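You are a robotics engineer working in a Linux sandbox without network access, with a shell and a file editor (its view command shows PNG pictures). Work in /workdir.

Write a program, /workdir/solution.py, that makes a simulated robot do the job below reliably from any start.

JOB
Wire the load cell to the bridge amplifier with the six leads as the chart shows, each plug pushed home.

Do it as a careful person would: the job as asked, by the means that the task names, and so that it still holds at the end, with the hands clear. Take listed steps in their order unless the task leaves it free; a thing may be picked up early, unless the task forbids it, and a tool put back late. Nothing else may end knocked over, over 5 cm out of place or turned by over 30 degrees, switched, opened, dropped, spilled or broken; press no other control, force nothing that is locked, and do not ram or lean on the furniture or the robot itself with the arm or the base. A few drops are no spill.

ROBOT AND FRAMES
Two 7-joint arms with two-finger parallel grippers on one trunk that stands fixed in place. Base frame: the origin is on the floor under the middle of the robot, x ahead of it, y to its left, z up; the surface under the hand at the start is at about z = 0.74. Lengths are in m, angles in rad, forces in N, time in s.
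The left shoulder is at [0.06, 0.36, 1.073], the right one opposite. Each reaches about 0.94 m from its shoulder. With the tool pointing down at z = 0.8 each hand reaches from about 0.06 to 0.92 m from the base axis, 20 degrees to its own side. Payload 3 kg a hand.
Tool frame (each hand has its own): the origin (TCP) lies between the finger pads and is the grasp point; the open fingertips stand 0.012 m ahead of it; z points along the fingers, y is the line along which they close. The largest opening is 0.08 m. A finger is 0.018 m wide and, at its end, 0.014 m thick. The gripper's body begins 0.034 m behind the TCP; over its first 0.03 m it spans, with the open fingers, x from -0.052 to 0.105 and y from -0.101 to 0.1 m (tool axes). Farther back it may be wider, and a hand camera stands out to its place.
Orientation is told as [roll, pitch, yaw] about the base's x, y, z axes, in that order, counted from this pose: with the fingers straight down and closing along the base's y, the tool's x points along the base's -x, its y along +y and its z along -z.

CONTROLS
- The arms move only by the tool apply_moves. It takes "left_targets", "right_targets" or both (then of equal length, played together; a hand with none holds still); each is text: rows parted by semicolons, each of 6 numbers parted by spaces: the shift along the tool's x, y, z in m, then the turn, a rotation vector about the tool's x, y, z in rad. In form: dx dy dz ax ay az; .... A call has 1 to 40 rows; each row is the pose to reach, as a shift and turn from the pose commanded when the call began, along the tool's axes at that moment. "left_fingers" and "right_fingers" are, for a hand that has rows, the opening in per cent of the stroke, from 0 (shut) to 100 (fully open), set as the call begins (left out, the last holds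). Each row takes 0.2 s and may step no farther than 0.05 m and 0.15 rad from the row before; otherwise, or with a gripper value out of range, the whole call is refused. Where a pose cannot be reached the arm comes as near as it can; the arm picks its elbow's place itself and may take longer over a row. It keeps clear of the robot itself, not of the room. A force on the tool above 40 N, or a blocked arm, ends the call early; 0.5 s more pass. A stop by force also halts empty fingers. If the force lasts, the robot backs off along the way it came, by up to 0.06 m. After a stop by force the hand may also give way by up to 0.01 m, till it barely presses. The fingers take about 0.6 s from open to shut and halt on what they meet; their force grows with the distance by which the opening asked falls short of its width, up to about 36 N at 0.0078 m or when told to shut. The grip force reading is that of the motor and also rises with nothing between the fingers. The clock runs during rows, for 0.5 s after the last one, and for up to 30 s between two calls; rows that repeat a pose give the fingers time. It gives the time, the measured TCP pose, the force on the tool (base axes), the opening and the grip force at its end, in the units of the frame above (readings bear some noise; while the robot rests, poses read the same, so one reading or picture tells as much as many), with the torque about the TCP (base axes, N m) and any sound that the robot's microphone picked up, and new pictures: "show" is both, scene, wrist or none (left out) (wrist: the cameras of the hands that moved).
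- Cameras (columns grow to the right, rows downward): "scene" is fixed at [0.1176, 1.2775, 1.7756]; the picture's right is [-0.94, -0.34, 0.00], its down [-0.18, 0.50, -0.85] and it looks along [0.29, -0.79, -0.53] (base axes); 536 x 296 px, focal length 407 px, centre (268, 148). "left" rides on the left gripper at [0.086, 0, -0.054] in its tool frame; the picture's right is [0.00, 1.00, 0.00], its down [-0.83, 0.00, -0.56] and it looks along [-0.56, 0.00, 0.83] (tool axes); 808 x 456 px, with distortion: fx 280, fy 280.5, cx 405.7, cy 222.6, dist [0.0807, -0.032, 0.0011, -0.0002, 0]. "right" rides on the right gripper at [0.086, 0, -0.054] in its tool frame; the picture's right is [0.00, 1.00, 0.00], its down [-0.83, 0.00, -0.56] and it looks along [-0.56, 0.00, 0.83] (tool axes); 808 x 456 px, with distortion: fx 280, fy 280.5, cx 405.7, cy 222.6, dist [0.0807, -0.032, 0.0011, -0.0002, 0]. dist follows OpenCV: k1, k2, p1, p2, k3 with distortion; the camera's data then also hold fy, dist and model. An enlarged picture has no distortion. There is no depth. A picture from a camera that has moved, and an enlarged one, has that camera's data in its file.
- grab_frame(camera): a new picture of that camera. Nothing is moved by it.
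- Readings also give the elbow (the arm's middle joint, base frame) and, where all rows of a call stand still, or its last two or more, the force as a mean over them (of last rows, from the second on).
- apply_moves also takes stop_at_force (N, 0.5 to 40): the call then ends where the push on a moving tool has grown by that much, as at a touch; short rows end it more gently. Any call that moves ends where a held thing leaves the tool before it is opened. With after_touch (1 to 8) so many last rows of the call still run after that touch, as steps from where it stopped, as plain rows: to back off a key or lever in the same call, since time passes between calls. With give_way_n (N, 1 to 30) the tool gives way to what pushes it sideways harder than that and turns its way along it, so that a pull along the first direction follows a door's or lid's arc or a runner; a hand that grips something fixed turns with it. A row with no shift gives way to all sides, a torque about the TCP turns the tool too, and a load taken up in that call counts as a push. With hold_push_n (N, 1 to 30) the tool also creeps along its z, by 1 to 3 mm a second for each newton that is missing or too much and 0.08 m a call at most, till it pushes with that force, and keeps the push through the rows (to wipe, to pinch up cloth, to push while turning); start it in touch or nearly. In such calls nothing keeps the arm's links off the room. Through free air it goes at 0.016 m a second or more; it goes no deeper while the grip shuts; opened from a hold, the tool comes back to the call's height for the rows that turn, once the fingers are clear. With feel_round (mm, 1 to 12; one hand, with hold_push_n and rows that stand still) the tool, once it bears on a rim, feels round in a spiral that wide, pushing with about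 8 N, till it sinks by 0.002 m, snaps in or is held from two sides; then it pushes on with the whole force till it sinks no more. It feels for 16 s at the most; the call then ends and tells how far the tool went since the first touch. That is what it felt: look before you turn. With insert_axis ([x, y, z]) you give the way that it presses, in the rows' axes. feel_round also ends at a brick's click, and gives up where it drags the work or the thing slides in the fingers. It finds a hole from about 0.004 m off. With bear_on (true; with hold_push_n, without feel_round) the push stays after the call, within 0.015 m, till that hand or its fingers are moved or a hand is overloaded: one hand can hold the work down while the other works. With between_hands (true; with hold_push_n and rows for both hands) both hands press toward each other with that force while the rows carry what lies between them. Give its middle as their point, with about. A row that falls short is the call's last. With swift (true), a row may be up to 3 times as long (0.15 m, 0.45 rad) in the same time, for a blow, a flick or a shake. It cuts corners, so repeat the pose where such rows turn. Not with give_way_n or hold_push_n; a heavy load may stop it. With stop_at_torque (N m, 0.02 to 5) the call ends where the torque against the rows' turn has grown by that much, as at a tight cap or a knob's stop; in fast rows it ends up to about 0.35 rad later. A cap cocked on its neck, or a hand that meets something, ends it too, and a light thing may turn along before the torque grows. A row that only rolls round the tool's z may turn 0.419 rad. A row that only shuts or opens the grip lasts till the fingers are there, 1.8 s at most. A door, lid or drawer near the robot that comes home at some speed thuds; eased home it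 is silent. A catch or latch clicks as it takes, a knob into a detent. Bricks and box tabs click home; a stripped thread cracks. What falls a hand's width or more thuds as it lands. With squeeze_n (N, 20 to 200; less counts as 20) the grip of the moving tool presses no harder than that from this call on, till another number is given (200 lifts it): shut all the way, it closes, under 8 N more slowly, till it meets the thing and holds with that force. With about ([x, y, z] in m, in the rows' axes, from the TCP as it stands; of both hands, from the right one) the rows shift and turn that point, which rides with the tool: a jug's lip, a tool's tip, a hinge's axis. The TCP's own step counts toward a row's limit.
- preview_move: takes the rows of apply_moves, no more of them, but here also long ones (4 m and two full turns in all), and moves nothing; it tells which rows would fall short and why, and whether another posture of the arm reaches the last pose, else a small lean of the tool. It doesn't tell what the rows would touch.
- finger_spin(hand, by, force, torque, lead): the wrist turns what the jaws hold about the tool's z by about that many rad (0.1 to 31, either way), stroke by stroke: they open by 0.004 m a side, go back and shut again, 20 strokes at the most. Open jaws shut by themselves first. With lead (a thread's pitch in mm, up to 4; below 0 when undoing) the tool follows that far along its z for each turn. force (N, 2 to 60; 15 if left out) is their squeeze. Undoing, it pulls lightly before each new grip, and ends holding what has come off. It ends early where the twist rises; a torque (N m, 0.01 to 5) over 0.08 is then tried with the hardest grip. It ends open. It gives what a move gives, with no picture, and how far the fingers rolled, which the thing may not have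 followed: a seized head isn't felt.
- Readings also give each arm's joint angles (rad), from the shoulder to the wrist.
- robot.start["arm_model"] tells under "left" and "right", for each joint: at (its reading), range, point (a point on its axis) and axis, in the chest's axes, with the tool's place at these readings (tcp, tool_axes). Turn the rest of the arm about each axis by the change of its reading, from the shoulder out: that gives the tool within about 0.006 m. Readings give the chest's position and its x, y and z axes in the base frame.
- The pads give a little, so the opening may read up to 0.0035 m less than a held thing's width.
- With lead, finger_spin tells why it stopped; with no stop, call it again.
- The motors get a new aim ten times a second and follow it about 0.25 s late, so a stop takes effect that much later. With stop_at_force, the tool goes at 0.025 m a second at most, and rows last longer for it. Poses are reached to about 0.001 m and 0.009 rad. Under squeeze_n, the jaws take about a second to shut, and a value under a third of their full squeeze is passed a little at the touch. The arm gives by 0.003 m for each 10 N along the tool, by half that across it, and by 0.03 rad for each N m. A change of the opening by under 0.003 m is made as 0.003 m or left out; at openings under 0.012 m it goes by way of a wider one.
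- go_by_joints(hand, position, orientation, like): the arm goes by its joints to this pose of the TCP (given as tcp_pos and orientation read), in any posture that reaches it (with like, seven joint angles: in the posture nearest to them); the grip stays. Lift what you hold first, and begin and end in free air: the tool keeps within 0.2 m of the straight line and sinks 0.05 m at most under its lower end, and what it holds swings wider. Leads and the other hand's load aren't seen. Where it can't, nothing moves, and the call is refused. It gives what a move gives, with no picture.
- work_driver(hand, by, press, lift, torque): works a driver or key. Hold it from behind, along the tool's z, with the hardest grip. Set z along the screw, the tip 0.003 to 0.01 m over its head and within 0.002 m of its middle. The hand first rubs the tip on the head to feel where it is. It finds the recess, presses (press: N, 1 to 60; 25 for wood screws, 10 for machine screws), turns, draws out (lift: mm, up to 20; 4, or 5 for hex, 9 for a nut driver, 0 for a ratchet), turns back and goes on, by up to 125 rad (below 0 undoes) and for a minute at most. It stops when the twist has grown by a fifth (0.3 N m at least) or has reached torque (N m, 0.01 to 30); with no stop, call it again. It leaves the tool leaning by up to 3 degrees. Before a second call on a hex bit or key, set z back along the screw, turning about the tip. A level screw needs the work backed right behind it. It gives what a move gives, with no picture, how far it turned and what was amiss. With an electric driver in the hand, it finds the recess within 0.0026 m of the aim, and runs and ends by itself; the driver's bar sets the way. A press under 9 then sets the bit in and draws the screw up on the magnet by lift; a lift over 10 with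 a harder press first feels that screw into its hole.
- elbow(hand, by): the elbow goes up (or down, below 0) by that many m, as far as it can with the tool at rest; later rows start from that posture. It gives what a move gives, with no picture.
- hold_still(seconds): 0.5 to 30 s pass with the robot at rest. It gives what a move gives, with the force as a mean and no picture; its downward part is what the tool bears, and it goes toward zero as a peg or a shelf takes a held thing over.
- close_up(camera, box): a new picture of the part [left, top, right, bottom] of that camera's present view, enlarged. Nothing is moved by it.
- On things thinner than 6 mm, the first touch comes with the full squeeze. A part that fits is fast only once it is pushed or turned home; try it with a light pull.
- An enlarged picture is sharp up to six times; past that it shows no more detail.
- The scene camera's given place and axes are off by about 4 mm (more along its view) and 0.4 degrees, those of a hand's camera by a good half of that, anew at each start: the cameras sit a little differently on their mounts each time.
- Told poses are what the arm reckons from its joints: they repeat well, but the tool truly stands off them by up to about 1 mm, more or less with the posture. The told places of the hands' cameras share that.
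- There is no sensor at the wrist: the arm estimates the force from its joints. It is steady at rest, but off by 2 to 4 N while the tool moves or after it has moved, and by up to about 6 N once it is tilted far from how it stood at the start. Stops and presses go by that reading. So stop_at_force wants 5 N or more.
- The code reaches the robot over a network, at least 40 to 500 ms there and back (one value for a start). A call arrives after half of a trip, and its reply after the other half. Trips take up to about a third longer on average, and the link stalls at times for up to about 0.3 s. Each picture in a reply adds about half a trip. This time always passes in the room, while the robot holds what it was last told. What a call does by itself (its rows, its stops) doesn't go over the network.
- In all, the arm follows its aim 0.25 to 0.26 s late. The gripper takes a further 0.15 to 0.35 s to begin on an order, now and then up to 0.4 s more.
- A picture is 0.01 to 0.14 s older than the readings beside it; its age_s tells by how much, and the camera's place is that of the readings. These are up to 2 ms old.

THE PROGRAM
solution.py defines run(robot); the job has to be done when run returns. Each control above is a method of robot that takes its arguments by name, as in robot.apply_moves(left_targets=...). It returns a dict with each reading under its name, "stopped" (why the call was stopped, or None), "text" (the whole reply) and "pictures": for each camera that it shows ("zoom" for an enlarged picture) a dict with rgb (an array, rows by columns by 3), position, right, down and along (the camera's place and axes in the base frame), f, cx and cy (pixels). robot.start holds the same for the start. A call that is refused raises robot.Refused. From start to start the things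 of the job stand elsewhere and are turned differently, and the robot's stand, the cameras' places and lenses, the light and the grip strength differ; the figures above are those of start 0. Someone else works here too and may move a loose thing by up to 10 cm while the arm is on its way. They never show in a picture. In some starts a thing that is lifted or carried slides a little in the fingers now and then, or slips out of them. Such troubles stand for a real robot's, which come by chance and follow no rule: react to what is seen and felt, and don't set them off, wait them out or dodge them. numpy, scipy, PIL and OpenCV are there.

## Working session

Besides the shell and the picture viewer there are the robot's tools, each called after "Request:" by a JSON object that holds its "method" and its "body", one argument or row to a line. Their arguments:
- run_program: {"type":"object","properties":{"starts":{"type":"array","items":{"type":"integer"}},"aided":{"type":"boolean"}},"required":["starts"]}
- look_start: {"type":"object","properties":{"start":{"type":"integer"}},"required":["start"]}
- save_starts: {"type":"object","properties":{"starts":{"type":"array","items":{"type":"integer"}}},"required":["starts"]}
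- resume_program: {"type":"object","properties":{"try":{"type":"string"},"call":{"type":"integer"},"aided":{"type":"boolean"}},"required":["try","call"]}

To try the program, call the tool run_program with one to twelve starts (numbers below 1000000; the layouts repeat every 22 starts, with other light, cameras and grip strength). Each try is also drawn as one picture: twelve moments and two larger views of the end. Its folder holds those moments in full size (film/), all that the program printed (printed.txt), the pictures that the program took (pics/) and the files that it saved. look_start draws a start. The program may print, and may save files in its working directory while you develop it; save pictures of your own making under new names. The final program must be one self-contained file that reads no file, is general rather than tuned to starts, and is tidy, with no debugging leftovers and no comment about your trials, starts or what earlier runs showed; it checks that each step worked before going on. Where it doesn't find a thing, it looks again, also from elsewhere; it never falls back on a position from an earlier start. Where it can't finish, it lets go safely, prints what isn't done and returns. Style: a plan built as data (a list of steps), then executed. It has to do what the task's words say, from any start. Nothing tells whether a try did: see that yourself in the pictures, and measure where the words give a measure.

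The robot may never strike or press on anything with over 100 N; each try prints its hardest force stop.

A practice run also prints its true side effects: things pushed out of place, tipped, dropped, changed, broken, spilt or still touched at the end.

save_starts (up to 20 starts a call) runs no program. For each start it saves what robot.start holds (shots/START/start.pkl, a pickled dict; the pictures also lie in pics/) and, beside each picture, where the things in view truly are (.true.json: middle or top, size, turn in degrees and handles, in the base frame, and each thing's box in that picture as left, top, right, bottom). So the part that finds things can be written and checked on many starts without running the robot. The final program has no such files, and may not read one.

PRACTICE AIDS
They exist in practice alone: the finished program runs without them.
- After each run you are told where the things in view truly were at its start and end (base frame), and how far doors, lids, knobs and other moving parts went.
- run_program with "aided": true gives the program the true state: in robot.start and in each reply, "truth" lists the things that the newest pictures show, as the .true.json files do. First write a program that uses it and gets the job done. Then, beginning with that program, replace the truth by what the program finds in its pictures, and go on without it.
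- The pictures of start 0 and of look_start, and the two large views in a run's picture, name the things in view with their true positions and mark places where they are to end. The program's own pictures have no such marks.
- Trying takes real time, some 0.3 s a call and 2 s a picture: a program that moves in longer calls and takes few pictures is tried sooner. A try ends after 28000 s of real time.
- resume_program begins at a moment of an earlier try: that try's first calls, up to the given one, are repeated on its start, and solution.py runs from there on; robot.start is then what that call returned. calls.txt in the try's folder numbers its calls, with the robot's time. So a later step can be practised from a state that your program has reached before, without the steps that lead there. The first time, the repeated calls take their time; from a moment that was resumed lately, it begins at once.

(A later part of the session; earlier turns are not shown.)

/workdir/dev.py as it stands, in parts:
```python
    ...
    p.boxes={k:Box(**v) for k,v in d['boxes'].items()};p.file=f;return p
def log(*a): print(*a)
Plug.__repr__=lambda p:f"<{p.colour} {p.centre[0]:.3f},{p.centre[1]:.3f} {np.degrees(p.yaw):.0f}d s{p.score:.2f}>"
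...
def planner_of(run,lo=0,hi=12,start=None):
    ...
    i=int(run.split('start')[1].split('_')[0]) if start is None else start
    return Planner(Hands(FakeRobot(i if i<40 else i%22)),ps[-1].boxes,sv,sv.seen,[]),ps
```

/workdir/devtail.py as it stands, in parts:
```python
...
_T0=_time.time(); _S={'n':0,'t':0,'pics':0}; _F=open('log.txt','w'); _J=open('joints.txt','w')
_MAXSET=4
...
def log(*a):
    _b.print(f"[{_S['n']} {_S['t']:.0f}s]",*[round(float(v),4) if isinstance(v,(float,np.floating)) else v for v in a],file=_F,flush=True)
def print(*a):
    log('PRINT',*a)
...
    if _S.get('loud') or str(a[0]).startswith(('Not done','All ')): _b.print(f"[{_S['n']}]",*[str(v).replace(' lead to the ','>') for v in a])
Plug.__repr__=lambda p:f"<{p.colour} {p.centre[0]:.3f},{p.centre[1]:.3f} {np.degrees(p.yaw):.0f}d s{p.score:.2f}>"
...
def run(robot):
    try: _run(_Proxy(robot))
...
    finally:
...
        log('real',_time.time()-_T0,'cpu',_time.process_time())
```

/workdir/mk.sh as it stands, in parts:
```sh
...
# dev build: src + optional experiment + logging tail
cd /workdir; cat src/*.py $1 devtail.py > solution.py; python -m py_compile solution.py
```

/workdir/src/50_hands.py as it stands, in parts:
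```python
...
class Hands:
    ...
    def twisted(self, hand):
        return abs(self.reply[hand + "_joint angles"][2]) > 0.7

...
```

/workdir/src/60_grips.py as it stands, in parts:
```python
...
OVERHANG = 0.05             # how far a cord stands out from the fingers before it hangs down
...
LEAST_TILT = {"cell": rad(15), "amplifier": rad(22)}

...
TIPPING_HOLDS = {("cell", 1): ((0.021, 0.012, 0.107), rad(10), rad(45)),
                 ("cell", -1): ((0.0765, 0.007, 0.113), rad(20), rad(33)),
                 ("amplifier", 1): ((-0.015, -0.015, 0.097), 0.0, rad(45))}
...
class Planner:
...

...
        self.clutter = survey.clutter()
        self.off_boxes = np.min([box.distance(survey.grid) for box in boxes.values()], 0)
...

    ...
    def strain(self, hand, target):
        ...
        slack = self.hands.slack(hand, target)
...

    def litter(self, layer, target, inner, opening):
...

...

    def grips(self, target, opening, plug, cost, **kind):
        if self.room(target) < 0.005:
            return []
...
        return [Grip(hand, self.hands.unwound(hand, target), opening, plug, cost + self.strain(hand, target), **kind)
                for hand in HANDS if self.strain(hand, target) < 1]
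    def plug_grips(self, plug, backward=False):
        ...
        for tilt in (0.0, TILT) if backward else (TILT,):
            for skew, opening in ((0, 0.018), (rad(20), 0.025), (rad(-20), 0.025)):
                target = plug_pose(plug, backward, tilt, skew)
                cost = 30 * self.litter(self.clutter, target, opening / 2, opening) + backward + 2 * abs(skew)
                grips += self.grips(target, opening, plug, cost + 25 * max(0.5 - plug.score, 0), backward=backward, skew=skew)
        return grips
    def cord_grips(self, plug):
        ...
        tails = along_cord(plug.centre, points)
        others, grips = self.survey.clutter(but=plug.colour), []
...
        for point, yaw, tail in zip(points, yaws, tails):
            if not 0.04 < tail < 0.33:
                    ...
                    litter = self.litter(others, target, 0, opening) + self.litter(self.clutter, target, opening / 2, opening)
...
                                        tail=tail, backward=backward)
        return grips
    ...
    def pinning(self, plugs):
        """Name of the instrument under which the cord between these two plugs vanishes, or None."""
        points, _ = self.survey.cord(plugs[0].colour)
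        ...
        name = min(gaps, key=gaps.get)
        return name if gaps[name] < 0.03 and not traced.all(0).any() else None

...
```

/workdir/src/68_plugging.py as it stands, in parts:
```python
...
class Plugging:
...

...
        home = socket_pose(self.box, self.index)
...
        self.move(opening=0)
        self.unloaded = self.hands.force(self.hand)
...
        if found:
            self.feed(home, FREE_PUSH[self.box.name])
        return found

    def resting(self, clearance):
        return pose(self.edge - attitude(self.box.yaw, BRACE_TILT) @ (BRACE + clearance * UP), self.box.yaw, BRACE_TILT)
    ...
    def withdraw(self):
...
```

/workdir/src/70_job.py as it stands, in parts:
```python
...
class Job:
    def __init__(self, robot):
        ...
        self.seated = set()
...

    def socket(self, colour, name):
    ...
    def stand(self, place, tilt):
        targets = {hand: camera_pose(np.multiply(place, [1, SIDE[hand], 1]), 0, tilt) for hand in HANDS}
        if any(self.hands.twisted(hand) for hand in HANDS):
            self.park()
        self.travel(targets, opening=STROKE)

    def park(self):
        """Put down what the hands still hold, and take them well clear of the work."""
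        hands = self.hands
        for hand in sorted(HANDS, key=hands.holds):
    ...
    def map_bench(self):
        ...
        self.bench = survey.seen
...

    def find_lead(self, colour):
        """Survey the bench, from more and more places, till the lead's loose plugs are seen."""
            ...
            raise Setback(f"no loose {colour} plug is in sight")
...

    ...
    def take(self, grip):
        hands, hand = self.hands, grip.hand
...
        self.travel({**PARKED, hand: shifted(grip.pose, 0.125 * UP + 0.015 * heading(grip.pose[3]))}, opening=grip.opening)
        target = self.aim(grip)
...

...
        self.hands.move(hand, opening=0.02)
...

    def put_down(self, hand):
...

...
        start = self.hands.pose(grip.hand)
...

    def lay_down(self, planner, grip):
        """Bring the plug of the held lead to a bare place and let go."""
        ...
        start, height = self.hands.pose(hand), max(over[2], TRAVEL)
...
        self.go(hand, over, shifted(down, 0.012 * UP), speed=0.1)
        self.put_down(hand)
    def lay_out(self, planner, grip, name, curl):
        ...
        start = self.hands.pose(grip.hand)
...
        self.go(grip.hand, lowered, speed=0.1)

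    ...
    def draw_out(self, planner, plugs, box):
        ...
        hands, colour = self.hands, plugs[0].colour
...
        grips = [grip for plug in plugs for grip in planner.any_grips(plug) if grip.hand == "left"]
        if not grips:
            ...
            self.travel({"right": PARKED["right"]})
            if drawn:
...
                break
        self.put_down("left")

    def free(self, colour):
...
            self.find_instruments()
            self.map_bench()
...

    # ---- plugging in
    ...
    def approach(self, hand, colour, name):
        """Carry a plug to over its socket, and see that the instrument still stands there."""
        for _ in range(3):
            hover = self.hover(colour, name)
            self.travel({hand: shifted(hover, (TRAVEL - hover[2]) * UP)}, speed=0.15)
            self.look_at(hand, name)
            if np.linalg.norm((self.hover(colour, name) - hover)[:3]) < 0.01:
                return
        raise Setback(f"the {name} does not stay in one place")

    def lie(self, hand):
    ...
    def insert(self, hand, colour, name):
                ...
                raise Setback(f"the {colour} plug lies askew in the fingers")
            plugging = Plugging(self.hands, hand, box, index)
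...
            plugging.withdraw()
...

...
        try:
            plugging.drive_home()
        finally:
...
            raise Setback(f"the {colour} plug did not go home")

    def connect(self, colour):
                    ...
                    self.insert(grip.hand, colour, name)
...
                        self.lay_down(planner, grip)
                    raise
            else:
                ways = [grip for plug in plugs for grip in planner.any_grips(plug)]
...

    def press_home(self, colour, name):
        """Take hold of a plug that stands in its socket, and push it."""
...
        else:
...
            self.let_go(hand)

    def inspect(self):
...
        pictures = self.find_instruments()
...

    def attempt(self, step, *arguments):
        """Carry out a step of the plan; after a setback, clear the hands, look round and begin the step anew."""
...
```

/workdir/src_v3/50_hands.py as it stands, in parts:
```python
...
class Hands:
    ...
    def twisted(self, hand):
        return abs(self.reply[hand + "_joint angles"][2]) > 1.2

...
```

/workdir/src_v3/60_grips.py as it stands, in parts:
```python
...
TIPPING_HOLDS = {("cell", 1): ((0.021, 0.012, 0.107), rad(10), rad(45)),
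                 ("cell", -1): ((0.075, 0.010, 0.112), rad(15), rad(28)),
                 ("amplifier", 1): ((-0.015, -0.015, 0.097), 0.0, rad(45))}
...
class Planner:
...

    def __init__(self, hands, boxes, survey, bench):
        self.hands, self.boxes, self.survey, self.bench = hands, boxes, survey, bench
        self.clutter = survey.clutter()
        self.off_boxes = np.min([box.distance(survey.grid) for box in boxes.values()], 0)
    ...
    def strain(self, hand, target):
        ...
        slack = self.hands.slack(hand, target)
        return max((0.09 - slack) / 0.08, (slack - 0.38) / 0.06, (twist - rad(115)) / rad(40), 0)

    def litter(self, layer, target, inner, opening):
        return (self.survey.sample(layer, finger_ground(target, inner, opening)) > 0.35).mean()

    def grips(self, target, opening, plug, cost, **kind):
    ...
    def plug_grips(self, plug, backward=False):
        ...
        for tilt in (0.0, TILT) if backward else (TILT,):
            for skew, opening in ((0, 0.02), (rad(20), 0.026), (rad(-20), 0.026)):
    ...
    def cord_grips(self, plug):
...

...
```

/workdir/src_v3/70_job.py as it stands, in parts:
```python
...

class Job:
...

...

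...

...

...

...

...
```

View /workdir/view/a.png

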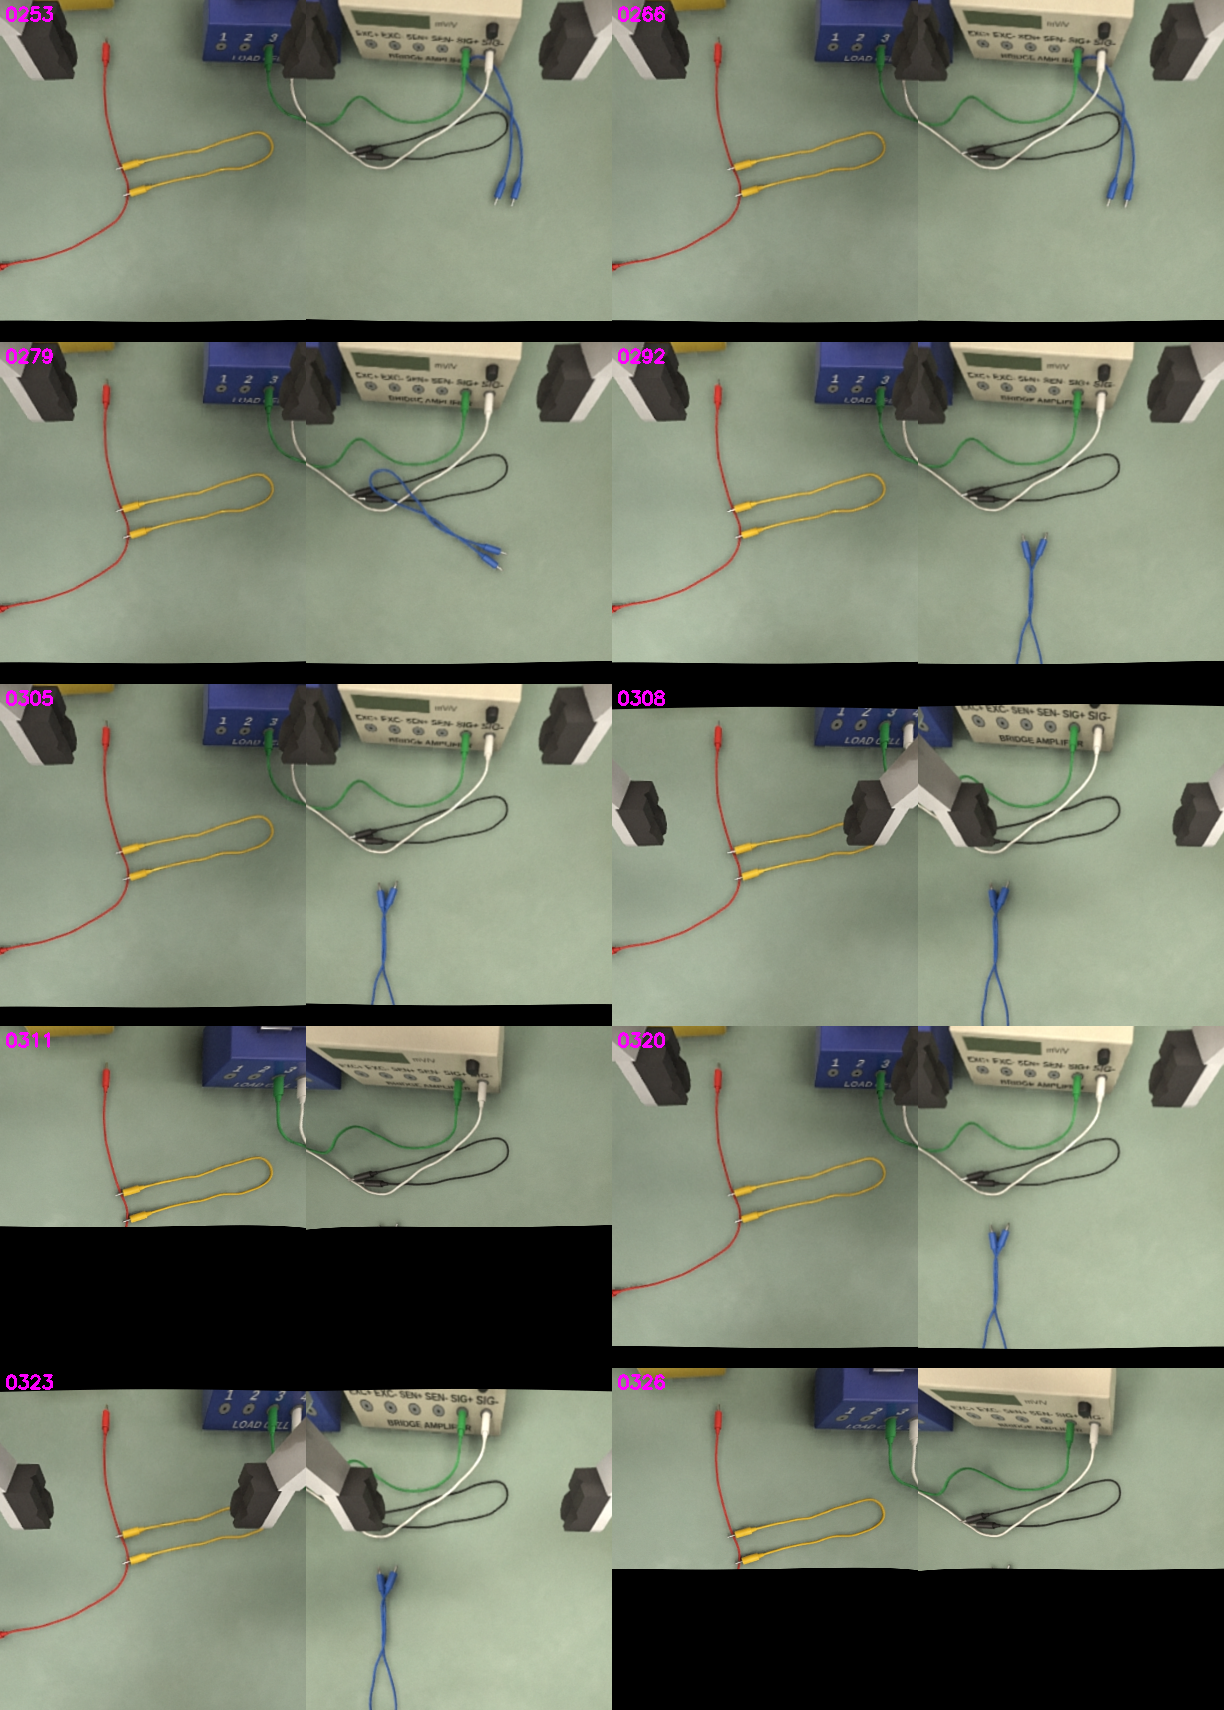

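```bash
cd /workdir && python - <<'E'
import re,glob
for f in sorted(glob.glob('/workdir/runs/029*/joints.txt')):
    out=[];prev=[0,0]
    for l in open(f):
        n=int(l.split()[0]);ws=[float(x) for x in re.findall(r' w([\d.e-]+)',l)]
        for k in (0,1):
            if 0.0003<ws[k]<0.0095 and abs(ws[k]-prev[k])>0.004: out.append(f"{n}:{ws[k]*1000:.1f}")
            prev[k]=ws[k]
    print(f.split('/')[-2],*out[:12])
E
python - <<'E'
from ed import sub
G='src/60_grips.py';J='src/70_job.py';H='src/50_hands.py';PL='src/68_plugging.py'
sub(H,'[2]) > 1.2','[2]) > 0.7')
sub(J,'PARKED = {hand: pose([0.40, 0.44 * SIDE[hand], 1.08]) for hand in HANDS}\n','')
sub(G,'LEAST_TILT = {','PARKED = {hand: pose([0.52, 0.47 * SIDE[hand], 1.10]) for hand in HANDS}\nLEAST_TILT = {')
sub(G,'((0.075, 0.010, 0.112), rad(15), rad(28))','((0.0765, 0.007, 0.113), rad(20), rad(33))')
sub(G,'''        return max((0.09 - slack) / 0.08, (slack - 0.38) / 0.06, (twist - rad(115)) / rad(40), 0)''',
'''        wrist = target[:3] - 0.1 * attitude(*target[3:])[:, 2]
        apart = np.linalg.norm((wrist - PARKED[OTHER[hand]][:3])[:2])
        return max((0.09 - slack) / 0.08, (slack - 0.38) / 0.06, (twist - rad(115)) / rad(40), (0.30 - apart) / 0.05, 0)''')
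sub(G,'''        return (self.survey.sample(layer, finger_ground(target, inner, opening)) > 0.35).mean()
''','''        """The share of the fingers' ground that is covered; what lies at its outer edge is only nudged aside."""
        covered = self.survey.sample(layer, finger_ground(target, inner, opening)) > 0.35
        return np.average(covered.mean((0, 2)), weights=[1] * 7 + [0.6, 0.3, 0.15])

    def girth(self, colour, target, opening):
        """How much of a lead's colour lies between the open fingers, as a width."""
        ahead, aside = np.meshgrid(np.linspace(-0.011, 0.011, 8), np.linspace(-1, 1, 21) * (opening / 2 + 0.002))
        between = target[:3] + ahead[..., None] * heading(target[3]) + aside[..., None] * heading(target[3] + np.pi / 2)
        return self.survey.sample(self.survey.shares[colour], between).mean() * np.ptp(aside)
''')
sub(G,'''    def __init__(self, hands, boxes, survey, bench):
        self.hands, self.boxes, self.survey, self.bench = hands, boxes, survey, bench
''','''    def __init__(self, hands, boxes, survey, bench, tried):
        self.hands, self.boxes, self.survey, self.bench, self.tried = hands, boxes, survey, bench, tried
''')
sub(G,'''            return []
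        return [Grip(''','''            return []
        cost += 1.5 * sum(grip.plug.colour == plug.colour and np.linalg.norm((grip.pose - target)[:2]) < 0.012 for grip in self.tried)
        return [Grip(''')
sub(G,'((0, 0.02), (rad(20), 0.026), (rad(-20), 0.026))','((0, 0.018), (rad(20), 0.025), (rad(-20), 0.025))')
sub(G,'''+ backward + 2 * abs(skew)
                grips += self.grips(target, opening, plug, cost,''','''+ backward + 2 * abs(skew)
                grips += self.grips(target, opening, plug, cost + 25 * max(0.5 - plug.score, 0),''')
sub(G,'''        others, grips = self.survey.clutter(but=plug.colour), []
''','''        others, grips = self.survey.clutter(but=plug.colour), []
        strand = np.percentile([self.girth(plug.colour, pose(point, yaw), 0.016) for point, yaw in zip(points, yaws)] or [1], 30)
''')
sub(G,'''                    grips += self.grips(target, opening, plug, 1.5 + 30 * litter + 5 * tail + abs(skew) / 2,
''','''                    doubled = max(self.girth(plug.colour, target, opening) * np.cos(skew) / strand - 1.3, 0)
                    grips += self.grips(target, opening, plug, 1.5 + 30 * litter + 8 * doubled + 5 * tail + abs(skew) / 2,
''')
sub(J,'''        self.pops = 0
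''','''        self.begun = set()
        self.tried = []
''')
sub(J,'''        self.travel(targets, opening=STROKE)
        if any(self.hands.twisted(hand) for hand in HANDS):
            self.park()
            self.travel(targets, opening=STROKE)
''','''        if any(self.hands.twisted(hand) for hand in HANDS):
            self.park()
        self.travel(targets, opening=STROKE)
''')
sub(J,'planner = Planner(self.hands, self.boxes, survey, self.bench)','planner = Planner(self.hands, self.boxes, survey, self.bench, self.tried)')
sub(J,'return Planner(self.hands, self.boxes, survey, self.bench), plugs','return Planner(self.hands, self.boxes, survey, self.bench, self.tried), plugs')
sub(J,'''        pairs = {colour: survey.plugs(colour)[:2] for colour in COLOURS}
        self.pinned = {colour: (plugs, box) for colour, plugs in pairs.items() if len(plugs) == 2 and (box := planner.pinning(plugs))}
''','''        for colour in COLOURS:
            plugs = survey.plugs(colour)[:2]
            if len(plugs) == len(self.open_ends(colour)) == 2 and (name := planner.pinning(plugs)):
                self.pinned[colour] = name
''')
sub(G,'return self.boxes[name] if gaps[name] < 0.03','return name if gaps[name] < 0.03')
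sub(G,'"""The instrument under which the cord','"""Name of the instrument under which the cord')
sub(J,'''        hands, hand = self.hands, grip.hand
        self.travel({**PARKED, hand''','''        hands, hand = self.hands, grip.hand
        self.tried.append(grip)
        self.travel({**PARKED, hand''')
sub(J,'''            if drawn:
                break
''','''            if drawn:
                del self.pinned[colour]
                break
''')
sub(J,'''        for _ in range(3):
            planner = colour in self.pinned and self.map_bench()
            if colour not in self.pinned:
                return
            self.draw_out(planner, *self.pinned[colour])
            self.find_instruments()
        raise Setback(f"the {colour} lead still runs under an instrument")
''','''        if colour in self.pinned:
            self.draw_out(*self.find_lead(colour), self.boxes[self.pinned[colour]])
            self.find_instruments()
            self.map_bench()
        if colour in self.pinned:
            raise Setback(f"the {colour} lead still runs under the {self.pinned[colour]}")
''')
sub(J,'''                self.pinned[colour] = name
        return planner
''','''                self.pinned[colour] = name
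''')
sub(J,'''        near, far = sorted(plugs, key=lambda plug: box.local(plug.centre)[0])
''','''        near, far = (pick(plugs, key=lambda plug: box.local(plug.centre)[0]) for pick in (min, max))
''')
sub(J,'''    def lay_down(self, planner, grip):''','''    def lift(self, grip, *waypoints):
        """Raise a lead gently; if it catches on something, put it back."""
        start = self.hands.pose(grip.hand)
        if not self.hands.move(grip.hand, *waypoints, stop_at_force=10):
            if self.hands.holds(grip.hand):
                self.go(grip.hand, shifted(start, min(self.hands.pose(grip.hand)[2] - start[2], 0.14) * UP), shifted(start, 0.012 * UP), speed=0.1)
                self.put_down(grip.hand)
            raise Setback(f"the {grip.plug.colour} lead did not come up freely")

    def lay_down(self, planner, grip):''')
sub(J,'''        self.go(hand, *(shifted(end, (height - end[2]) * UP) for end in (start, over)), speed=0.12)
''','''        self.lift(grip, *(shifted(end, (height - end[2]) * UP) for end in (start, over)))
''')
sub(J,'''        care = {"stop_at_force": 8} if grip.plug.colour in self.pinned else {}
        self.go(grip.hand, shifted(start, 0.14 * UP), shifted((2 * start + over) / 3, 0.2 * UP), over, speed=0.15, **care)
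''','''        self.lift(grip, shifted(start, 0.14 * UP), shifted((2 * start + over) / 3, 0.2 * UP), over)
''')
sub(J,'''            plugging = Plugging(self.hands, hand, box, index)
            if plugging.enter(shifted(home, lift * UP)) and plugging.drive_home():
                self.seated.add((colour, name))
                return self.let_go(hand)
            plugging.withdraw()
        raise Setback(f"the {colour} plug did not go home")
''','''            plugging = Plugging(self.hands, hand, box, index)
            self.begun.add((colour, name))
            if plugging.enter(shifted(home, lift * UP)):
                return self.finish(plugging, colour)
            plugging.withdraw()
        raise Setback(f"the {colour} plug did not find its socket")

    def finish(self, plugging, colour):
        try:
            plugging.drive_home()
        finally:
            if plugging.snapped:
                self.seated.add((colour, plugging.box.name))
            self.let_go(plugging.hand, -0.015 * plugging.box.inward)
        if (colour, plugging.box.name) not in self.seated:
            raise Setback(f"the {colour} plug did not go home")
''')
sub(J,'''    def let_go(self, hand):
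        self.hands.move(hand, opening=0.02)
        self.hands.move(hand, shifted(self.hands.pose(hand), 0.04 * UP), speed=0.08)
''','''    def let_go(self, hand, away=0):
        self.hands.move(hand, opening=0.02)
        self.hands.move(hand, shifted(self.hands.pose(hand), 0.04 * UP + away), speed=0.08)
''')
sub(J,'''                except Setback:
                    self.lay_down(planner, grip)
                    raise
''','''                except Setback as trouble:
                    log("trouble", trouble)
                    if self.hands.holds(grip.hand):
                        self.lay_down(planner, grip)
                    raise
''')
s=open(J).read()
a=s.index('    def press_home(self');b=s.index('    def attempt(self')
s=s[:a]+'''    def press_home(self, colour, name):
        """Take hold of a plug that stands in its socket, and push it."""
        hands, box, index = self.hands, self.boxes[name], self.socket(colour, name)
        hand = max(HANDS, key=lambda hand: hands.slack(hand, socket_pose(box, index)))
        self.travel({**PARKED, hand: self.hover(colour, name)}, opening=0.02, speed=0.1)
        plugging = Plugging(hands, hand, self.look_at(hand, name), index)
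        if plugging.take_standing():
            self.finish(plugging, colour)
        else:
            self.seated.discard((colour, name))
            self.begun.discard((colour, name))
            self.let_go(hand)

    def inspect(self):
        """Strike off the plugs that have left their sockets, and press those that were not heard to stay home."""
        pictures = self.find_instruments()
        self.begun -= {(colour, name) for colour, name in self.begun if vacant(pictures[name], self.boxes[name], self.socket(colour, name))}
        self.seated &= self.begun
        log("inspect", len(self.begun), len(self.seated), self.hands.heard.count("snap"), self.hands.heard.count("pop"))
        for end in sorted(self.begun - self.seated) + sorted(self.seated):
            if end not in self.seated or self.hands.heard.count("snap") - self.hands.heard.count("pop") < len(self.seated):
                self.press_home(*end)

'''+s[b:]
open(J,'w').write(s)
sub(J,'''                    self.park()
                    self.find_instruments()
''','''                    self.park()
                    self.inspect()
''')
sub(PL,'''    def resting(self, clearance):''','''    def take_standing(self):
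        """Grip a plug that was left in the socket and push it up to the fit; tells whether there was one."""
        home = socket_pose(self.box, self.index)
        self.move(*(shifted(home, height * UP - FIT * self.box.inward) for height in (0.02, -0.001)), speed=0.02)
        self.move(opening=0)
        self.unloaded = self.hands.force(self.hand)
        found = self.hands.opening(self.hand) > 0.009
        if found:
            self.feed(home, FREE_PUSH[self.box.name])
        return found

    def resting(self, clearance):''')
sub(PL,'''        self.move(shifted(self.pose, -(PIN + 0.014) * self.box.inward), speed=0.008)
''','''        """Draw the pin out again, but rather leave it than drag the instrument along."""
        if not self.hands.move(self.hand, shifted(self.pose, -(PIN + 0.006) * self.box.inward), speed=0.008, stop_at_force=14):
            self.move(opening=0.02)
            raise Setback("a plug sticks in its socket")
''')
sub('devtail.py','''    log('PRINT',*a)
''','''    log('PRINT',*a)
    if isinstance(a[0],Exception):
        _S.setdefault('set',[]).append(f"{_S['n']}:{str(a[0])[:60]}")
        if len(_S['set'])>=_MAXSET and not _S.get('loud'): raise _Abort()
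''')
sub('devtail.py','''    try: _run(_Proxy(robot))
    finally: log(''','''    try: _run(_Proxy(robot))
    except _Abort: _b.print('ABORT')
    finally:
        if 'job' in _S: j=_S['job'];_b.print(len(j.seated),'seated',j.hands.heard.count('snap'),j.hands.heard.count('pop'),_S.get('set'))
        log(''')
sub('devtail.py','''def log(*a):''','''_MAXSET=4
class _Abort(Exception): pass
def log(*a):''')
sub('dev.py','ps[-1].boxes,sv,sv.seen),ps','ps[-1].boxes,sv,sv.seen,[]),ps')
E
cat > /tmp/a.py <<'E'
from dev import *
for lo,hi in ((250,253),(277,279),(290,292),(303,311)):
    pl,ps=planner_of('029_start5',lo,hi);plugs=pl.survey.plugs('blue')[:2];print(plugs)
    for g in sorted([g for p in plugs for g in pl.any_grips(p)],key=lambda g:g.cost)[:3]: print('  ',g.hand,g.pose[:2],np.degrees(g.pose[3:5]).round(),round(g.cost,2),round(g.tail,2),g.backward)
E
python /tmp/a.py; ./mk.sh
```

```text
029_start1 26:2.3
029_start10 20:2.3 105:1.8 290:3.5 310:3.6 489:2.1
029_start13 624:2.4 772:2.2 1258:2.7
029_start16 26:2.6 549:2.6 1178:2.6 1204:1.7
029_start2 1034:2.2 1119:2.2
029_start20 1042:5.6
029_start21 183:2.7
029_start5 26:1.9 271:4.8 284:2.6 297:2.6 346:2.6 365:2.6 378:2.6 402:2.2 538:2.2 709:1.9 928:2.6 941:2.6
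029_start6
029_start9 169:2.4
[<blue 0.578,-0.356 168d s0.70>, <blue 0.578,-0.329 162d s0.67>]
   right [ 0.605 -0.363] [-11.  10.] 2.71 0.06 True
   right [ 0.605  -0.3375] [-17.  10.] 2.88 0.05 True
   right [ 0.605  -0.3375] [163.  10.] 2.9 0.05 False
[<blue 0.548,-0.315 -109d s0.69>, <blue 0.528,-0.312 -127d s0.66>]
   right [ 0.566  -0.2625] [60. 10.] 1.78 0.06 True
   right [ 0.5675 -0.261 ] [60. 10.] 1.79 0.06 True
   right [ 0.566  -0.2625] [60. 10.] 1.81 0.06 True
[<blue 0.550,-0.210 -14d s0.70>, <blue 0.548,-0.184 15d s0.66>]
   left [ 0.3815 -0.174 ] [-10.  10.] 2.35 0.17 False
   left [ 0.3815 -0.174 ] [-190.   10.] 2.35 0.17 True
   left [ 0.38   -0.1725] [-10.  10.] 2.36 0.17 False
[<blue 0.539,-0.146 -17d s0.46>, <blue 0.489,-0.131 8d s0.40>]
   left [ 0.3725 -0.144 ] [-162.   10.] 2.1 0.12 True
   left [ 0.3725 -0.1155] [-187.   10.] 2.12 0.12 True
   right [ 0.3725 -0.1155] [173.  10.] 2.12 0.12 True
```

```bash
cd /workdir && wc -l src/*.py solution.py && cat mk.sh && cat devtail.py
```

```text
    52 src/10_head.py
    98 src/20_picture.py
   142 src/30_box.py
   168 src/40_leads.py
   131 src/50_hands.py
   229 src/60_grips.py
    31 src/65_held.py
   136 src/68_plugging.py
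   384 src/70_job.py
  1418 solution.py
  2789 total
#!/bin/sh
# dev build: src + optional experiment + logging tail
cd /workdir; cat src/*.py $1 devtail.py > solution.py; python -m py_compile solution.py


import time as _time, pickle as _pickle, builtins as _b
np.set_printoptions(precision=4, suppress=True, linewidth=200, legacy='1.25')
_T0=_time.time(); _S={'n':0,'t':0,'pics':0}; _F=open('log.txt','w'); _J=open('joints.txt','w')
_MAXSET=4
class _Abort(Exception): pass
def log(*a):
    _b.print(f"[{_S['n']} {_S['t']:.0f}s]",*[round(float(v),4) if isinstance(v,(float,np.floating)) else v for v in a],file=_F,flush=True)
def print(*a):
    log('PRINT',*a)
    if isinstance(a[0],Exception):
        _S.setdefault('set',[]).append(f"{_S['n']}:{str(a[0])[:60]}")
        if len(_S['set'])>=_MAXSET and not _S.get('loud'): raise _Abort()
    if _S.get('loud') or str(a[0]).startswith(('Not done','All ')): _b.print(f"[{_S['n']}]",*[str(v).replace(' lead to the ','>') for v in a])
Plug.__repr__=lambda p:f"<{p.colour} {p.centre[0]:.3f},{p.centre[1]:.3f} {np.degrees(p.yaw):.0f}d s{p.score:.2f}>"
Grip.__repr__=lambda g:f"<{g.hand} {g.pose[0]:.3f},{g.pose[1]:.3f} {np.degrees(g.pose[3]):.0f}d/{np.degrees(g.pose[4]):.0f} cost {g.cost:.2f} tail {g.tail:.2f} {'back' if g.backward else ''}>"
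class _Proxy:
    def __init__(s,r): s.r=r; s.start=r.start; s.Refused=r.Refused
    def __getattr__(s,k):
        f=getattr(s.r,k)
        def g(**kw):
            o=f(**kw); _S['n']+=1; _S['t']=o.get('time',_S['t']); _S['last']=o
            if 'left_elbow' in o: _b.print(_S['n'],*[f"{h} {o[h+'_tcp_pos']} {o[h+'_orientation']} e{o[h+'_elbow']} q{o[h+'_joint angles']} f{o[h+'_wrist_force']} w{o[h+'_grip_width']}" for h in HANDS],file=_J,flush=True)
            h=[l for l in o['text'].splitlines() if l.startswith('heard')]
            if o.get('stopped') or (h and 'snap' not in h[0]): log('   !',o.get('stopped'),h)
            return o
        return g
_picture=Hands.picture
def _pic(s,hand,around=None):
    p=_picture(s,hand,around); d=dict(p.__dict__); d['rgb']=cv2.imencode('.png',d['rgb'].astype('u1'))[1]; d['hidden']=cv2.imencode('.png',d['hidden'])[1]
    d.update(hand=hand,pose=s.pose(hand),opening=s.opening(hand),truth=_S['last'].get('truth'),boxes={k:dict(v.__dict__) for k,v in _S['job'].boxes.items()},seated=set(_S['job'].seated))
    import sys; fr=sys._getframe(1)
    while fr.f_code.co_name in ('picture','<listcomp>','<dictcomp>'): fr=fr.f_back
    _pickle.dump(d,open(f"p{_S['n']:04d}_{fr.f_code.co_name}_{hand[0]}{'' if around is None else 'z'}.pk",'wb'))
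    return p
Hands.picture=_pic
_init=Job.__init__
def _ji(s,r): _S['job']=s; _init(s,r)
Job.__init__=_ji
_run=run
def run(robot):
    try: _run(_Proxy(robot))
    except _Abort: _b.print('ABORT')
    finally:
        if 'job' in _S: j=_S['job'];_b.print(len(j.seated),'seated',j.hands.heard.count('snap'),j.hands.heard.count('pop'),_S.get('set'))
        log('real',_time.time()-_T0,'cpu',_time.process_time())
```

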